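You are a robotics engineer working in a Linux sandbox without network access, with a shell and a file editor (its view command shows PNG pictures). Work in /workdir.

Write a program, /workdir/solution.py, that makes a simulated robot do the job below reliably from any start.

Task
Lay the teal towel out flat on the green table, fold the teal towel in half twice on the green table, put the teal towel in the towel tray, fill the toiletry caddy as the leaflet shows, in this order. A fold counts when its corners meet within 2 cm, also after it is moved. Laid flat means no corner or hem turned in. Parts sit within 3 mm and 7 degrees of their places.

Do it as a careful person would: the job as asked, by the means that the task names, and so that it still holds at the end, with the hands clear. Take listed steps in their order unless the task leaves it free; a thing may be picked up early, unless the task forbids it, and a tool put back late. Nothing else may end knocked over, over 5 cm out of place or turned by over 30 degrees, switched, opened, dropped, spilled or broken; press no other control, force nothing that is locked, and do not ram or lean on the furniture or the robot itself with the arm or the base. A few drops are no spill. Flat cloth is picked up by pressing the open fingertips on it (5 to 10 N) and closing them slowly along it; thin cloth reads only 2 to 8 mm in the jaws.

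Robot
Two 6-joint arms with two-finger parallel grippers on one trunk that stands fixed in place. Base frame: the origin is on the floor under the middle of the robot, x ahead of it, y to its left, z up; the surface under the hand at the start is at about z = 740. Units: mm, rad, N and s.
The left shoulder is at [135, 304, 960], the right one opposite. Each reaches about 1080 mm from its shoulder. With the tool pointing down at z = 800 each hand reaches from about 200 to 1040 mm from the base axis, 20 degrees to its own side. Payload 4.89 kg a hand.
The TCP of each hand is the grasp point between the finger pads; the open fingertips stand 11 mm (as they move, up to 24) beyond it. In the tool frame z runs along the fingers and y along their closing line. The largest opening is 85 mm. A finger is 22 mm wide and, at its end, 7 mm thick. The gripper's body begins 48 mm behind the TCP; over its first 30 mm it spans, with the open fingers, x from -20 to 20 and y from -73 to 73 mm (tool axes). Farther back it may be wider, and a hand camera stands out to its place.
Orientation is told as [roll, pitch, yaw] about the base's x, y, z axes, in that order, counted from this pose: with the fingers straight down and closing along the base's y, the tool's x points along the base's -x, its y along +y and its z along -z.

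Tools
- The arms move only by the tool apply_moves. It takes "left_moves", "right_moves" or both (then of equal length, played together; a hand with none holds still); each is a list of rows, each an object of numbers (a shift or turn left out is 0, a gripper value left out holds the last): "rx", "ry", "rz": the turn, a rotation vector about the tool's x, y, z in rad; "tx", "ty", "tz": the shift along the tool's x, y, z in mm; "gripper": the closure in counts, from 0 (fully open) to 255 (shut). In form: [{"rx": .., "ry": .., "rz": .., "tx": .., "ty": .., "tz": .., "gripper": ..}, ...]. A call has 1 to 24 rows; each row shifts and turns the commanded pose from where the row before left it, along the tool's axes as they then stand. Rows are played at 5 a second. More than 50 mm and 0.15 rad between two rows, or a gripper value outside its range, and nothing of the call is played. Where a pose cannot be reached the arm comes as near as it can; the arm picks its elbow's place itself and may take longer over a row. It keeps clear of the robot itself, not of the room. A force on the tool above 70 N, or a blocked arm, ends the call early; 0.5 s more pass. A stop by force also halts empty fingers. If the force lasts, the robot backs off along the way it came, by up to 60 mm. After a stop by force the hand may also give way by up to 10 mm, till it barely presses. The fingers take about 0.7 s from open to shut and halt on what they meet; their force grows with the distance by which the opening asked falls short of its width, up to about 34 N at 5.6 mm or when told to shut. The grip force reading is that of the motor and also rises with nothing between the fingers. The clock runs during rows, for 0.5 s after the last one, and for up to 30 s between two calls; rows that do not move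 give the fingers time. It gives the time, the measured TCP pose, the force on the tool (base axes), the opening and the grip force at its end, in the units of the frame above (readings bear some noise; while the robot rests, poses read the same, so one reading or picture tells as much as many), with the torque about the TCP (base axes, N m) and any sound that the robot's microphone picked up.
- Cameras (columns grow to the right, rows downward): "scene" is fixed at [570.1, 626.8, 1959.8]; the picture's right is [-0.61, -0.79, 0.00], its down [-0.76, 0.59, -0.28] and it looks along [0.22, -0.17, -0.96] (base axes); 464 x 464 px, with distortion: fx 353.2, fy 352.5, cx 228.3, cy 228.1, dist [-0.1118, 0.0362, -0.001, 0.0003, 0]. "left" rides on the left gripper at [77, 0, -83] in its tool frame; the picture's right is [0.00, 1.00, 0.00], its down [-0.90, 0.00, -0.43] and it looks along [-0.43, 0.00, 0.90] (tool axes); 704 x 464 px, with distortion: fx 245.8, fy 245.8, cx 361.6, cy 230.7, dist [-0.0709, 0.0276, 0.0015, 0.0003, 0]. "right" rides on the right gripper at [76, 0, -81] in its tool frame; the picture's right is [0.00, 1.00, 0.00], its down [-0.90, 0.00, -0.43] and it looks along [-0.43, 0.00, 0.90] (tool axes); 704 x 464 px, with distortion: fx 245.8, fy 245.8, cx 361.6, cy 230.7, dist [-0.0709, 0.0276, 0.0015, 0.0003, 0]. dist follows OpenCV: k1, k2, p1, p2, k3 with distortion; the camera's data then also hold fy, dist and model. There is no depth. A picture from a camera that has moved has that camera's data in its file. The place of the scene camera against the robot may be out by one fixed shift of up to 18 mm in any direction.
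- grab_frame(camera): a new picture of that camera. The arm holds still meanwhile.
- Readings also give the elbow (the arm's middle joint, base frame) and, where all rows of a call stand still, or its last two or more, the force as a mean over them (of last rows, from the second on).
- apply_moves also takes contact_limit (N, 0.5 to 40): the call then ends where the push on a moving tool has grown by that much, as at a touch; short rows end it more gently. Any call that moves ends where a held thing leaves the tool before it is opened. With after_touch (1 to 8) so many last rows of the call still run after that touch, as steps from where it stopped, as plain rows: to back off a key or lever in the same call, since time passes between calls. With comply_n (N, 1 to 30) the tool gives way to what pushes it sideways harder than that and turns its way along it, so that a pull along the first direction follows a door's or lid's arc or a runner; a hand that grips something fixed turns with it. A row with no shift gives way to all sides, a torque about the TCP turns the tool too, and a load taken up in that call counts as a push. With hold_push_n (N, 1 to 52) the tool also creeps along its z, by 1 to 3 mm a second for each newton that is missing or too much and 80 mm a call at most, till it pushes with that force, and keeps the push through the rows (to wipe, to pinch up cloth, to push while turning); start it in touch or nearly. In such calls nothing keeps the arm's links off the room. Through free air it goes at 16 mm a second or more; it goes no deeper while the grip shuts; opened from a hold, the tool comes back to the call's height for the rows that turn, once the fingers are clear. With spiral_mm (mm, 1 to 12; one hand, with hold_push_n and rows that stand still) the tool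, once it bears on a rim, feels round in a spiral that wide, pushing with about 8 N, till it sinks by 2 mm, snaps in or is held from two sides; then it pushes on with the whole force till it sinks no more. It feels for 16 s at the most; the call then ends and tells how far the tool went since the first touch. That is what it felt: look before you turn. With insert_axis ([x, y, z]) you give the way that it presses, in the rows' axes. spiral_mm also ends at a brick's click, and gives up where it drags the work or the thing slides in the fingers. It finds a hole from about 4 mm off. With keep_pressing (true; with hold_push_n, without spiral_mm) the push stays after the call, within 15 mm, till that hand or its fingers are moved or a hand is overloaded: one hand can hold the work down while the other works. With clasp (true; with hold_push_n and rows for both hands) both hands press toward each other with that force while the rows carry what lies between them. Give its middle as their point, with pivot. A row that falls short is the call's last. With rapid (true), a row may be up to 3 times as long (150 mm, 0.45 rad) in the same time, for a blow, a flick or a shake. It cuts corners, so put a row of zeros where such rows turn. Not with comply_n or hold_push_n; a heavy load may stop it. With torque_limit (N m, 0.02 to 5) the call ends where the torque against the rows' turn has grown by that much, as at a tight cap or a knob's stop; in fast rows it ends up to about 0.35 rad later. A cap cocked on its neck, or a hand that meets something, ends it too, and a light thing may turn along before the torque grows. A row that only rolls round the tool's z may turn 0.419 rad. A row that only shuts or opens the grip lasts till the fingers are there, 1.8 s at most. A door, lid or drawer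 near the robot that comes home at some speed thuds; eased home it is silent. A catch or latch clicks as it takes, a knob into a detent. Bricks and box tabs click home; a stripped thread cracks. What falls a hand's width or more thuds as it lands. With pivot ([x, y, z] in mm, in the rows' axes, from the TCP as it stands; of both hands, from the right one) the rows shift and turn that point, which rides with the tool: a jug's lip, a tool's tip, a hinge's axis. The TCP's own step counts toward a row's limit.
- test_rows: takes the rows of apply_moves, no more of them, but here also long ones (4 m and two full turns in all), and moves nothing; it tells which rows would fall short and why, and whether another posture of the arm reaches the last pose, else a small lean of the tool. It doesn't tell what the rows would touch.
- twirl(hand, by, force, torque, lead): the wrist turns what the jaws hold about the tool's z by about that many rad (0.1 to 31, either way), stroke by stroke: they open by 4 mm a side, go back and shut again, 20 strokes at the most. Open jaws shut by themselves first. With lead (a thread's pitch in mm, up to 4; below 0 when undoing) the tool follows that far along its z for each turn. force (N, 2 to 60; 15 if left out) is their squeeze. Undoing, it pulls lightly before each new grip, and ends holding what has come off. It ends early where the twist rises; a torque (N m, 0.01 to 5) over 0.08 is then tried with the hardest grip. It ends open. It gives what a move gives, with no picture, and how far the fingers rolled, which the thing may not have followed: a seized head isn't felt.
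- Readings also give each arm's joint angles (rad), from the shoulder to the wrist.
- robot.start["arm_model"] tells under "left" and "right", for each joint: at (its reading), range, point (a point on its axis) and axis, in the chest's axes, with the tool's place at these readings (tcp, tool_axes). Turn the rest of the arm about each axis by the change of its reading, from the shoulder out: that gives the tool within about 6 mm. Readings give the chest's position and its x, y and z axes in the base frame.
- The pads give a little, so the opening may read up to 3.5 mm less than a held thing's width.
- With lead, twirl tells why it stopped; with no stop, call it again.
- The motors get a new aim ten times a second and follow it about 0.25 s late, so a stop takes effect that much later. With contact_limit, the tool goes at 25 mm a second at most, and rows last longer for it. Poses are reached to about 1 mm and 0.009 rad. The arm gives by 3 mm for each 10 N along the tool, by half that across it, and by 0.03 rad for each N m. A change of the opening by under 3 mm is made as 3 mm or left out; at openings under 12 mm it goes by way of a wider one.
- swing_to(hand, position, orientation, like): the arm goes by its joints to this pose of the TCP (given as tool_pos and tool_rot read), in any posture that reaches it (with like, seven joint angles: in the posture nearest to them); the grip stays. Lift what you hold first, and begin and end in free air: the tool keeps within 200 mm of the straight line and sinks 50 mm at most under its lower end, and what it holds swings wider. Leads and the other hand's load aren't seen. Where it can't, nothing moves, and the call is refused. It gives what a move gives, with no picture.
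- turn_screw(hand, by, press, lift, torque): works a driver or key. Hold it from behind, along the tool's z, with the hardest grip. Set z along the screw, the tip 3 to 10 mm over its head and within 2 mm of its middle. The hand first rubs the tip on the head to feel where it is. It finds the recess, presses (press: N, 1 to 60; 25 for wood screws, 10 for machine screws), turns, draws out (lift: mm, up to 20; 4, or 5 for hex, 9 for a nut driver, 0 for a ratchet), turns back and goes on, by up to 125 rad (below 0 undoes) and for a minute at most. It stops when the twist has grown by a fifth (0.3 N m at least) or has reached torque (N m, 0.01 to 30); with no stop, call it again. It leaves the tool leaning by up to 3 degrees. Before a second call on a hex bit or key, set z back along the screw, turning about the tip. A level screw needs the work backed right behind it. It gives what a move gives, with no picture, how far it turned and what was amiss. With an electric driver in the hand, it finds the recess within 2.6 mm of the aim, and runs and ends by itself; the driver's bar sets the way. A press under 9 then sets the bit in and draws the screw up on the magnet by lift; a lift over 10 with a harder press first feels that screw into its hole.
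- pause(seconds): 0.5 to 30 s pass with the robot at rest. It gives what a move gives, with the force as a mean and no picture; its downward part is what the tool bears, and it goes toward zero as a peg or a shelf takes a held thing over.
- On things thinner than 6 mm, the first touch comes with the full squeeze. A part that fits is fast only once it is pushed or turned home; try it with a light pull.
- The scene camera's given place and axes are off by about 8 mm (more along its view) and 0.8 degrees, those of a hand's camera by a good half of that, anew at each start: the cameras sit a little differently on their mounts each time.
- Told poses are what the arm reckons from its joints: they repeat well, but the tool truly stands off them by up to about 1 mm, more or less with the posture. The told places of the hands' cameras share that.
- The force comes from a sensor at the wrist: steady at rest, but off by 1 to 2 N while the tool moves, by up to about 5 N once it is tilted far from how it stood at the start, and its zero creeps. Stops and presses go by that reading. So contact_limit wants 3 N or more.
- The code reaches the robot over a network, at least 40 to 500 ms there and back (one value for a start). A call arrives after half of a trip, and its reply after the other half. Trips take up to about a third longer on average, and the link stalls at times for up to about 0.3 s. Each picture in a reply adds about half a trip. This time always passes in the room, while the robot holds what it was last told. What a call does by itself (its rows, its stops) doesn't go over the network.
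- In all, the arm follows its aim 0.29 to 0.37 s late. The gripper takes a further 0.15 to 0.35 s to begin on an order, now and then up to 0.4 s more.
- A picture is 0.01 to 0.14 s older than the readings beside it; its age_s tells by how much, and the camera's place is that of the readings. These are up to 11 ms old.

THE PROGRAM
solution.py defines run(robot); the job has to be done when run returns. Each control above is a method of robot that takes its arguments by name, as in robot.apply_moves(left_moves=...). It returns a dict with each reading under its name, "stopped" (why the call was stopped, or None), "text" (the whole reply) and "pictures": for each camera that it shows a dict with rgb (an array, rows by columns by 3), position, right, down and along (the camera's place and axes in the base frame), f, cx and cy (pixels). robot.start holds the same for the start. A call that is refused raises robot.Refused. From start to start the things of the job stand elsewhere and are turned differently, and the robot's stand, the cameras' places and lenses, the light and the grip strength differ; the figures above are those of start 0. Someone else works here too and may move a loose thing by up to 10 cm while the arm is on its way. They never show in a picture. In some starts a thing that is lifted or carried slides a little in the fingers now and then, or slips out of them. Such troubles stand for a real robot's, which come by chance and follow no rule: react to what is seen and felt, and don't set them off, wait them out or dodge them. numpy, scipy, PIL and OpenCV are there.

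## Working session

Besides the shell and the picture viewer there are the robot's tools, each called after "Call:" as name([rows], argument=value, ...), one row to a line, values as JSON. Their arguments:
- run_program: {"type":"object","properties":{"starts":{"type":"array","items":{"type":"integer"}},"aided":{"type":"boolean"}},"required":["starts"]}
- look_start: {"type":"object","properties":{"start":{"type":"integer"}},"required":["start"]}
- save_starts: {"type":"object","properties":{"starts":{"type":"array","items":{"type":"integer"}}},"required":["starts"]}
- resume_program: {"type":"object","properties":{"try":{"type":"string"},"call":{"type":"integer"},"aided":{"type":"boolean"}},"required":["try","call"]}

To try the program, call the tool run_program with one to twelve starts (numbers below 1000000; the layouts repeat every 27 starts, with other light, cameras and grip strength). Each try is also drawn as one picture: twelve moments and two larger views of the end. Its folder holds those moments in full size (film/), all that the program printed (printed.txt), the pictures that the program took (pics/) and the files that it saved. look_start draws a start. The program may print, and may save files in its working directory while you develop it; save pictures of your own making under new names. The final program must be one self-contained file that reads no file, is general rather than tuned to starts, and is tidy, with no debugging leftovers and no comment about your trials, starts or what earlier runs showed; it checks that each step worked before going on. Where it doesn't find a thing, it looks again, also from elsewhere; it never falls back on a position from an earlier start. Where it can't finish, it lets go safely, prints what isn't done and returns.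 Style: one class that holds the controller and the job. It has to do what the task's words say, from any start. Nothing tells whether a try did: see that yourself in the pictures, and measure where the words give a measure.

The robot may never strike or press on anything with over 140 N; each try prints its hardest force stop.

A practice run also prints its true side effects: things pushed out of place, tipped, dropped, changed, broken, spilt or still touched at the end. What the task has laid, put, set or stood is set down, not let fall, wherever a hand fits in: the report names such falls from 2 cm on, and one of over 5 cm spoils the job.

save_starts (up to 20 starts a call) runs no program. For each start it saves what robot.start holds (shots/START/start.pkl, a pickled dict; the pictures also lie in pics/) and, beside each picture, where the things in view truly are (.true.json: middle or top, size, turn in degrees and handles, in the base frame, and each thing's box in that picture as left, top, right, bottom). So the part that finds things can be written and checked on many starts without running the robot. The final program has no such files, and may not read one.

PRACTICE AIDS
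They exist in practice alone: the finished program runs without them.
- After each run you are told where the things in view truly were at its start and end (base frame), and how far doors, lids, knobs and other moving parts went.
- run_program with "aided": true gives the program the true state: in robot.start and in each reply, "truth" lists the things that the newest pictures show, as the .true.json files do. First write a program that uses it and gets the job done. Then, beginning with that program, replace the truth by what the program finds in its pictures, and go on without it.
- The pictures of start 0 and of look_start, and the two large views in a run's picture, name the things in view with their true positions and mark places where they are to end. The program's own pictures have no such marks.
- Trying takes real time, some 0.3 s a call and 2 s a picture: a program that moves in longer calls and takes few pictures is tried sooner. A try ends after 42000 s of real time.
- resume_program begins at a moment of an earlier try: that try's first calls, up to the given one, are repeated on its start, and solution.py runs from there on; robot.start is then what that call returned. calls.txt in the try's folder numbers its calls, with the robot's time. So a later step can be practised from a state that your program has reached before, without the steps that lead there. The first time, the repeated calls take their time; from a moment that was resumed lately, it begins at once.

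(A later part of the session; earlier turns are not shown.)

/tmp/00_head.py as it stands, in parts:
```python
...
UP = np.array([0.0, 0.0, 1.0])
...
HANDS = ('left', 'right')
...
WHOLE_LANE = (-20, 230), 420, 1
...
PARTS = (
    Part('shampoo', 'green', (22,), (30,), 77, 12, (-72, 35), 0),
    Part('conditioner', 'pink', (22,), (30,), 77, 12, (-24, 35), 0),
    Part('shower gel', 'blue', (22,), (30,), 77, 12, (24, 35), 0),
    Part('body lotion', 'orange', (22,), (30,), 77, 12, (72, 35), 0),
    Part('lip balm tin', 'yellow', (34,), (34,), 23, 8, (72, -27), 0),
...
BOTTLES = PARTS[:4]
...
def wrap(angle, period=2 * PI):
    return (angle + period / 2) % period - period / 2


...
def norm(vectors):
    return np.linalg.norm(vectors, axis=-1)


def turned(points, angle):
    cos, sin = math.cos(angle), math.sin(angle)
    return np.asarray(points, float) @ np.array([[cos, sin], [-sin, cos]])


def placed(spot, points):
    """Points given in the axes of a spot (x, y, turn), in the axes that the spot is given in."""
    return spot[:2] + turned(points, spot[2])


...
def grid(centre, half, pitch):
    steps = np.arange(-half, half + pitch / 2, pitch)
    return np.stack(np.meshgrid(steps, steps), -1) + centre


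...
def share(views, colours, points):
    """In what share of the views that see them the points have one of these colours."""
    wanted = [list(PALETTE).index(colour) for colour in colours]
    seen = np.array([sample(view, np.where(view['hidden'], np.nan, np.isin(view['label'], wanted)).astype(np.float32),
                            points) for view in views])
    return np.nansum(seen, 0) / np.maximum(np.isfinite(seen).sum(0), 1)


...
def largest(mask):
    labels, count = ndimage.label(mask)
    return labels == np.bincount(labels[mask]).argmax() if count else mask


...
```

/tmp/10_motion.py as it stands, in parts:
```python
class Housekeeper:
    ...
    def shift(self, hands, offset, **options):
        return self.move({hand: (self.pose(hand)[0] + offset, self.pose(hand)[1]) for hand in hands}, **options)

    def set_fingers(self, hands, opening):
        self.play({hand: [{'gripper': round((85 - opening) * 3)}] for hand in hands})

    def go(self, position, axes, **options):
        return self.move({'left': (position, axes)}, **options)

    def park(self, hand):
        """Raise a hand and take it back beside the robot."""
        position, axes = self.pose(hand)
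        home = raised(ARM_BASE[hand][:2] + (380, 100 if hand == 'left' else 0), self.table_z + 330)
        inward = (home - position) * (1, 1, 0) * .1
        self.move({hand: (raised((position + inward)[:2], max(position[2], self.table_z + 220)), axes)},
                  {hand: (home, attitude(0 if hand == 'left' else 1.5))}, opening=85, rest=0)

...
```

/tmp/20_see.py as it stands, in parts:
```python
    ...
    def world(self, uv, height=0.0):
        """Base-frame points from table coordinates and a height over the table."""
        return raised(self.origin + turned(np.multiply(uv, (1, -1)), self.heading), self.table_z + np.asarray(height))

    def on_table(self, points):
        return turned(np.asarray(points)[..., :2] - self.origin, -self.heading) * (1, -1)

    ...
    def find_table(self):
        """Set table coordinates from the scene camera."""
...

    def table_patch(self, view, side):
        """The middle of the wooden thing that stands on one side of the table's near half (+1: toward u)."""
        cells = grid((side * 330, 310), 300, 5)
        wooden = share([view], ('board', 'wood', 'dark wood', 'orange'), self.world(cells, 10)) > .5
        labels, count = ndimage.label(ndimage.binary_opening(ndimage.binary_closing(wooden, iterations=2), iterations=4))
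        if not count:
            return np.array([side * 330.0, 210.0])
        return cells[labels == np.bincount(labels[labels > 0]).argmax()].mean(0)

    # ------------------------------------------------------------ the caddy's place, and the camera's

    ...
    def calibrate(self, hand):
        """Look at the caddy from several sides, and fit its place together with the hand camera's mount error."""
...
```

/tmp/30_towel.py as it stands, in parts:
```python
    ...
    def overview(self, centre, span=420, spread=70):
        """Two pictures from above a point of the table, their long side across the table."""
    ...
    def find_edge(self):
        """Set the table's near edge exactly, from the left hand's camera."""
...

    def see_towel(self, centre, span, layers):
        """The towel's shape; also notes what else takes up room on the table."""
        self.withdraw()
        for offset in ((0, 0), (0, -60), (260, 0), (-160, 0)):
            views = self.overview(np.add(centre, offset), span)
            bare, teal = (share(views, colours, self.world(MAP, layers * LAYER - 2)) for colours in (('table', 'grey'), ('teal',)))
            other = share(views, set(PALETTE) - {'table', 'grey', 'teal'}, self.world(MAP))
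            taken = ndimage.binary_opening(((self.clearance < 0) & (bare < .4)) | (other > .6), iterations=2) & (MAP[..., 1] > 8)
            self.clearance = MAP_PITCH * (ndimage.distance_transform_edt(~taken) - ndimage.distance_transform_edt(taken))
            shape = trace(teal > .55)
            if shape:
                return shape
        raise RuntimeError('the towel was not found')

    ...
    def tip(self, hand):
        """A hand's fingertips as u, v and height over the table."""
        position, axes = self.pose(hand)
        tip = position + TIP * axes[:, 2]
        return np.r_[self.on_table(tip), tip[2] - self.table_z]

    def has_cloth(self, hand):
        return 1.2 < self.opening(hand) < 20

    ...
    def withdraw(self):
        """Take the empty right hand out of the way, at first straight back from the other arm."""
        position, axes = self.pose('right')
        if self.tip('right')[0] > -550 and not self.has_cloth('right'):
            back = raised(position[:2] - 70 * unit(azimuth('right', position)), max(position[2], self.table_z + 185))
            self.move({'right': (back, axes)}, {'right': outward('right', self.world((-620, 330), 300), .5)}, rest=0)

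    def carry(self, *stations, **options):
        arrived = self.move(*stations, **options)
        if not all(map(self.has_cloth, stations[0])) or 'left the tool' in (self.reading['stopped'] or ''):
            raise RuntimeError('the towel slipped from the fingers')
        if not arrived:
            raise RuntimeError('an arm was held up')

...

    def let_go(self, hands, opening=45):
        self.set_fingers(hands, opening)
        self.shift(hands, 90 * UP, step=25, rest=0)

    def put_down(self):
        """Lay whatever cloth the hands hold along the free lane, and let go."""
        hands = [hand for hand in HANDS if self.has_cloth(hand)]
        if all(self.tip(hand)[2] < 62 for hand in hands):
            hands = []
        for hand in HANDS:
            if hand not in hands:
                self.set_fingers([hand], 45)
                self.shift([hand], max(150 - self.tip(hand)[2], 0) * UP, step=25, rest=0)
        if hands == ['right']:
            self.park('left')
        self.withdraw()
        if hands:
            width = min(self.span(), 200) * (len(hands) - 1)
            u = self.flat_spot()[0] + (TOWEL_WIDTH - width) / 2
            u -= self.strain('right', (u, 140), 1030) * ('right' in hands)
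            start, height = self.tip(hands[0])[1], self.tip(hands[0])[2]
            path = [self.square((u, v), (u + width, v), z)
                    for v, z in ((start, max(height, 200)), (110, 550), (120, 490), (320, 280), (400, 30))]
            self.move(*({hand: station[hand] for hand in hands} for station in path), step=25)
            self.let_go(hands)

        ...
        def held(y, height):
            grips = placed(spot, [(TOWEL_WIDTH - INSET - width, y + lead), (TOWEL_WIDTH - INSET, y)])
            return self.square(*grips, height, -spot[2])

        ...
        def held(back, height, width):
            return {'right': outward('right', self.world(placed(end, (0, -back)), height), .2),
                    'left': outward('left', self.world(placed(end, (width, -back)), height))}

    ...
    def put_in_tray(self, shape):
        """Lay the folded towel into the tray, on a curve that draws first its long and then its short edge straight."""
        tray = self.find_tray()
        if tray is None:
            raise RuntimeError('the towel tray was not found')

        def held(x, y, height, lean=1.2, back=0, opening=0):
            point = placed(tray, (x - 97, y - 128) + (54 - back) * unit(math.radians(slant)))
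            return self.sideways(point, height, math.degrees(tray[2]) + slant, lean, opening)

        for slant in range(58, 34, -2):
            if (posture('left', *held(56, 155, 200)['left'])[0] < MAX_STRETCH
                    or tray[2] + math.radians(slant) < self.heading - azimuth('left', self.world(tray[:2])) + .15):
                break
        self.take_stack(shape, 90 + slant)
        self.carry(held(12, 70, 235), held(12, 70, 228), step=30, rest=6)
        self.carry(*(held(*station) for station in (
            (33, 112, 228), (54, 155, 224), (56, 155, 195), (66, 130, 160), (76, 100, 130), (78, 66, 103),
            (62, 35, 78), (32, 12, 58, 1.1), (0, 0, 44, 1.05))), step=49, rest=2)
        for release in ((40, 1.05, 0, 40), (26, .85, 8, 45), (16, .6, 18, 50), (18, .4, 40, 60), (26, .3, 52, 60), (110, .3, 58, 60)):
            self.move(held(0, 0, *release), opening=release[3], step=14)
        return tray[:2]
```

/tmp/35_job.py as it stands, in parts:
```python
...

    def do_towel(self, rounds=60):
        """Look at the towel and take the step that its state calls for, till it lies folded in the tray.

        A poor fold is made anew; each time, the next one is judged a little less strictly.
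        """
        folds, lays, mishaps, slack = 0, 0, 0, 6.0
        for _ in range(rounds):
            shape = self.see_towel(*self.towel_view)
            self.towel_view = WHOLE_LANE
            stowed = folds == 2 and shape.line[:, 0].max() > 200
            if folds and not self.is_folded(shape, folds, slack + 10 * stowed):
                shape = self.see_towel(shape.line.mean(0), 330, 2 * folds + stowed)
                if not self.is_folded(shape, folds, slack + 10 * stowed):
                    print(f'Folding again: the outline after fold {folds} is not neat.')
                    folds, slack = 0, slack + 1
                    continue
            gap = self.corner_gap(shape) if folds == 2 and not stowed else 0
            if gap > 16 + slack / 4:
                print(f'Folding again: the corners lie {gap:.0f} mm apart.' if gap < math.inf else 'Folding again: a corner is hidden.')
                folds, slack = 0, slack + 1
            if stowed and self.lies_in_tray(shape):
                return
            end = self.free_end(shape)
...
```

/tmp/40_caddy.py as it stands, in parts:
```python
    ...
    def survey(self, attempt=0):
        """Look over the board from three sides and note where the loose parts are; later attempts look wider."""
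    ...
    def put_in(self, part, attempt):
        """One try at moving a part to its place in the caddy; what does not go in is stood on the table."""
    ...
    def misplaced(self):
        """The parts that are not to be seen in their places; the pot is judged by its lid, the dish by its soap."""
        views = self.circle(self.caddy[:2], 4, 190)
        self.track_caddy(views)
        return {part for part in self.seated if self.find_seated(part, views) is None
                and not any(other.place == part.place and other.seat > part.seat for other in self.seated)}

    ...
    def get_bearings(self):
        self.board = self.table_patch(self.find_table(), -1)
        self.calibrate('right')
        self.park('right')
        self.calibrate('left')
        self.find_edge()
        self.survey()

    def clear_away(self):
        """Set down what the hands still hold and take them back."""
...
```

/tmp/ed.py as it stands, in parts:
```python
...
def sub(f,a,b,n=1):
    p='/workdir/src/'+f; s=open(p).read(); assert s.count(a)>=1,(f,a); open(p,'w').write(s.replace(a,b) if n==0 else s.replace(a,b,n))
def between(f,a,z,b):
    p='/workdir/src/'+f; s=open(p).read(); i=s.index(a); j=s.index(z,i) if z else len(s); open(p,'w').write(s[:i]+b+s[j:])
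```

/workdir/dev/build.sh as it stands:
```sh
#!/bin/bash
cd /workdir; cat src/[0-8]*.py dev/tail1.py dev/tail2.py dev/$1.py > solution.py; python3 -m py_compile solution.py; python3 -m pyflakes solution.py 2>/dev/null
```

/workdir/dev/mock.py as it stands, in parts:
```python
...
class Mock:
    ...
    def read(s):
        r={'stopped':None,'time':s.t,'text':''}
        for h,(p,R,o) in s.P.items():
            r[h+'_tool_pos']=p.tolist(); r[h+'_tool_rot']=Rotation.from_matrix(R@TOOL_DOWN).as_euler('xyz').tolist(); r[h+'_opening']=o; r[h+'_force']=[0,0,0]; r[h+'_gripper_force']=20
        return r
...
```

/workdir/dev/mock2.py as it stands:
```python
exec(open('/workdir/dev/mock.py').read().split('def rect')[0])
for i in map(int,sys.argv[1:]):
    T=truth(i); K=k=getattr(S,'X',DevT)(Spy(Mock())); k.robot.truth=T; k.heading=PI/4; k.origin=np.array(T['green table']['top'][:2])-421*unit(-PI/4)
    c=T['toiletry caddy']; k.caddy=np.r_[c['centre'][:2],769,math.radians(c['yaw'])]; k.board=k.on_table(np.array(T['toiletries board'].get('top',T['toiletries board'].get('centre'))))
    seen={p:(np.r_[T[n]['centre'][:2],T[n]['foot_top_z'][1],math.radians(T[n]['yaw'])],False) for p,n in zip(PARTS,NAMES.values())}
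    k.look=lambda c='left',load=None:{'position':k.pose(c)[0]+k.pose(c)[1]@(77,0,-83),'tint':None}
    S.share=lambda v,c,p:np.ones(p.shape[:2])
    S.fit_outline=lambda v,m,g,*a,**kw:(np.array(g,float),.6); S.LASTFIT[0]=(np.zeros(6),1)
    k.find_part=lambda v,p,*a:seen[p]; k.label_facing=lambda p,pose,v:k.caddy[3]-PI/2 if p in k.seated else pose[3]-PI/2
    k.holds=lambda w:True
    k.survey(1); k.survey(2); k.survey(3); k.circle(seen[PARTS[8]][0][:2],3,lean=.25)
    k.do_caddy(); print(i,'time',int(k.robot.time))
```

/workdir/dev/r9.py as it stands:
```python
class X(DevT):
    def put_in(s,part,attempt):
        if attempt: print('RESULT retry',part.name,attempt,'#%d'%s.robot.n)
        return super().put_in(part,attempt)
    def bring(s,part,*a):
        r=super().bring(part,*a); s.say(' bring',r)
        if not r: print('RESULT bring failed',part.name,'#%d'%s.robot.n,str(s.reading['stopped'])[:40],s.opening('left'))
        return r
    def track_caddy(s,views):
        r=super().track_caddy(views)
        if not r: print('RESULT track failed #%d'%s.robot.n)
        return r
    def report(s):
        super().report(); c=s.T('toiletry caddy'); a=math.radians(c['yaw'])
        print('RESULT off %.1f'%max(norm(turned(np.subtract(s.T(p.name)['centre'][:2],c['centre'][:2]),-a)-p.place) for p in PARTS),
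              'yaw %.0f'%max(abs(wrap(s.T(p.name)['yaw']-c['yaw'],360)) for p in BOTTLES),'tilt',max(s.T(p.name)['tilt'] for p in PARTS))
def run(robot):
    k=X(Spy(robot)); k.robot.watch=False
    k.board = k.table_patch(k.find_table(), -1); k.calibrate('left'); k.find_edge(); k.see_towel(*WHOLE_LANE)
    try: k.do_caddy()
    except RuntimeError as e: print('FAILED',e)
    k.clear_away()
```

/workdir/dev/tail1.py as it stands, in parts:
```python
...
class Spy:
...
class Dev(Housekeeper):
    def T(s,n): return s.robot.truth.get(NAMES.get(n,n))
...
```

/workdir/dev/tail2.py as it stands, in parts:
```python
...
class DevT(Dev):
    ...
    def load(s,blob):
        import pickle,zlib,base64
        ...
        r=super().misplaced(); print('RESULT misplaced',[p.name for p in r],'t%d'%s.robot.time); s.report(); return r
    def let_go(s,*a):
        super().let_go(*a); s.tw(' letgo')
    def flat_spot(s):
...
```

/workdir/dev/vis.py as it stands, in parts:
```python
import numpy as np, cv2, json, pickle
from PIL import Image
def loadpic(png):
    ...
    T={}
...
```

```bash
cd /workdir; python3 - <<'E'
exec(open('/tmp/ed.py').read())
f='30_towel.py'
sub(f,"point = placed(tray, (x - 97, y - 128)","point = placed(tray, (x - 88, y - 122)")
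sub(f,"held(56, 155, 200)","held(47, 149, 200)")
between(f,"        self.carry(held(12, 70, 235)","        for release in","""        self.carry(held(3, 64, 235), held(3, 64, 228), step=30, rest=6)
        self.carry(*(held(*station) for station in (
            (24, 106, 228), (45, 149, 224), (47, 149, 195), (57, 124, 160), (67, 95, 130), (71, 63, 103),
            (58, 34, 78), (31, 12, 58, 1.1), (0, 0, 44, 1.05))), step=49, rest=2)
""")
between(f,"    def let_go(","        if hands == ['right']:",'''    def let_go(self, hands, opening=45, lift=90):
        """Open the fingers a little, lift them off the cloth and open them fully, so that no fold stays caught in their joints."""
        self.set_fingers(hands, opening)
        self.shift(hands, lift * UP, step=25, rest=0)
        self.set_fingers(hands, 85)

    def put_down(self, tangled=None):
        """Lay whatever cloth the hands hold, or one of them is tangled in, along the free lane, and let go."""
        hands = [hand for hand in HANDS if self.has_cloth(hand) or hand == tangled]
        if all(self.tip(hand)[2] < 62 for hand in hands):
            hands = []
        for hand in HANDS:
            if hand not in hands:
                self.let_go([hand], lift=max(150 - self.tip(hand)[2], 0))
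''')
between(f,"    def see_towel(","            bare, teal",'''    def see_towel(self, centre, span, layers):
        """The towel's shape; also notes what else takes up room on the table. A towel that is missing may hang on a hand."""
        self.withdraw()
        for attempt, offset in enumerate(((0, 0), (0, -60), (260, 0), (-160, 0)) * 2):
            if attempt == 4:
                self.shift(['right'], 330 * UP, step=25)
                self.put_down(tangled='right')
                self.withdraw()
                centre, span, layers = WHOLE_LANE
            views = self.overview(np.add(centre, offset), span)
''')
between('20_see.py',"    def table_patch(","    # ------------------------------------------------------------ the caddy's place",'''    def find_board(self, view):
        """Where to look for the toiletries: at the wooden patch on their side of the table, else in that side's middle."""
        cells = grid((-330, 310), 300, 5)
        wooden = share([view], ('board', 'wood', 'dark wood', 'orange'), self.world(cells, 10)) > .5
        patch = largest(ndimage.binary_opening(ndimage.binary_closing(wooden, iterations=2), iterations=4))
        return cells[patch].mean(0) if patch.any() else cells.mean((0, 1))

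''')
sub('40_caddy.py',"self.table_patch(self.find_table(), -1)","self.find_board(self.find_table())")
f='35_job.py'
sub(f,"rounds=60","rounds=100")
sub(f,"folds, lays, mishaps, slack = 0, 0, 0, 6.0\n        for _ in range(rounds):\n","folds = lays = mishaps = refolds = 0\n        for _ in range(rounds):\n            slack = 6 + min(refolds, 7)\n")
sub(f,"folds, slack = 0, slack + 1","folds, refolds = 0, refolds + 1",0)
E
sed -i 's/k.table_patch(k.find_table(), -1)/k.find_board(k.find_table())/' dev/r9.py dev/r8.py
cat > dev/r10.py <<'E'
class Dropper:
    def __init__(s,r): s.r=r; s.start=r.start; s.Refused=r.Refused; s.due=None; s.t=0
    def grab_frame(s,**k): return s.r.grab_frame(**k)
    def apply_moves(s,**k):
        rows=k.get('left_moves')
        if s.due is not None and rows and any('gripper' in r for r in rows): s.due=None
        if s.due is not None and rows and len(k)==1 and s.t+.2*len(rows)>s.due:
            i=max(0,int((s.due-s.t)/.2)); s.due=None; rows=[dict(r) for r in rows[:i+3]]; rows[i]['gripper']=round((85-s.width-4)*3)
            s.r.apply_moves(left_moves=rows); r=dict(s.r.apply_moves(left_moves=[{'gripper':round((85-s.width+5)*3)}])); r['stopped']='the held thing left the tool'; print('RESULT drop',s.name,'t%d'%s.t)
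        else: r=s.r.apply_moves(**k)
        s.t=r['time']; return r
class X(DevT):
    dropped=set(); which=PARTS
    def take(s,part,*a):
        r=super().take(part,*a)
        if r and part not in s.dropped and part not in s.seated and part in s.which:
            s.dropped.add(part); d=s.robot.r; d.due=d.t+s.rng.uniform(1.3,8); d.width=part.top[0]; d.name=part.name
        return r
    def report(s):
        super().report(); c=s.T('toiletry caddy'); a=math.radians(c['yaw'])
        print('RESULT off %.1f'%max(norm(turned(np.subtract(s.T(p.name)['centre'][:2],c['centre'][:2]),-a)-p.place) for p in PARTS),
              'yaw %.0f'%max(abs(wrap(s.T(p.name)['yaw']-c['yaw'],360)) for p in BOTTLES),'tilt',max(s.T(p.name)['tilt'] for p in PARTS))
_p=print
def print(*a):
    if str(a[0]).startswith(('RESULT drop','RESULT faced','RESULT nudge')): a=(' '+a[0],)+a[1:]
    _p(*a)
def run(robot):
    k=X(Spy(Dropper(robot))); k.robot.watch=False; k.rng=np.random.default_rng(int(robot.start['pictures']['scene']['rgb'].sum()))
    k.board = k.find_board(k.find_table()); k.calibrate('left'); k.find_edge(); k.see_towel(*WHOLE_LANE); k.park('right'); k.survey()
    for part in PARTS:
        why='attempts'
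        try:
            for attempt in range(8):
                if part not in k.seated: k.put_in(part,attempt); n=attempt
        except (RuntimeError,ValueError) as e: why=str(e)
        if part not in k.seated:
            t=k.T(part.name); print('FAILED',part.name,why,'#%d'%k.robot.n,k.on_table(np.array(t['centre'])).round(),t['foot_top_z'],t['tilt'])
        elif n>2: print('RESULT',part.name,'took',n+1)
    k.misplaced(); k.clear_away()
E
bash dev/build.sh r7; cat >> dev/mock.py <<'E'
    S.trace=lambda m:None; S.share=lambda v,c,p:np.zeros(p.shape[:2])
    try: k.see_towel(*WHOLE_LANE)
    except RuntimeError as e: print('  ',e)
    S.trace=real_trace
E
python3 dev/mock.py 0 2 4 2>&1 | grep -v '^RESULT' | cut -c1-170 | tail -40
```

```text
0 flat [-197.   46.    0.] fold [-191.   14.    0.]
   lane -197.0 -197.0 room 24.0 30.0
Traceback (most recent call last):
  File "/workdir/dev/mock.py", line 66, in <module>
    k.pinch({'left':outward('left',k.world((0,200)))}); k.go(*outward('left',k.world((-80,200),640))); k.put_down()
                                                                                                       ~~~~~~~~~~^^
  File "/workdir/solution.py", line 854, in put_down
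    self.let_go([hand], lift=max(150 - self.tip(hand)[2], 0))
    ~~~~~~~~~~~^^^^^^^^^^^^^^^^^^^^^^^^^^^^^^^^^^^^^^^^^^^^^^
TypeError: DevT.let_go() got an unexpected keyword argument 'lift'
```

```bash
cd /workdir; sed -i 's/def let_go(s,\*a):/def let_go(s,*a,**k):/; s/super().let_go(\*a);/super().let_go(*a,**k);/' dev/tail2.py; bash dev/build.sh r7; python3 dev/mock.py 0 2 4 2>&1 | grep -v '^RESULT' | cut -c1-170 | tail -40; bash dev/build.sh r10; cat > /tmp/m3.py <<'E'
src=open('/workdir/dev/mock2.py').read().replace("Spy(Mock())","Spy(Dropper(Mock()))").replace("k.holds=","k.rng=np.random.default_rng(1); k.holds=")
exec(src)
E
rm -f /tmp/log.txt; python3 /tmp/m3.py 0 | tail -3; grep -c drop /tmp/log.txt; python3 -c "
import pickle,glob; d=pickle.load(open(glob.glob('/workdir/shots/*/start.pkl')[0],'rb')); print(d['pictures'].keys())"
```

```text
0 flat [-197.   46.    0.] fold [-191.   14.    0.]
   lane -197.0 -197.0 room 24.0 30.0
   time 745
   the towel was not found
2 flat [-197.   28.    0.] fold [-191.   14.    0.]
   lane -197.0 -197.0 room 24.0 30.0
   time 746
   the towel was not found
4 flat [-197.   46.    0.] fold [-191.   14.    0.]
   lane -197.0 -197.0 room 24.0 30.0
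   time 747
   the towel was not found
RESULT misplaced [] t513
RESULT off 238.8 yaw 40 tilt 0
0 time 513
9
dict_keys(['scene', 'right', 'left'])
```

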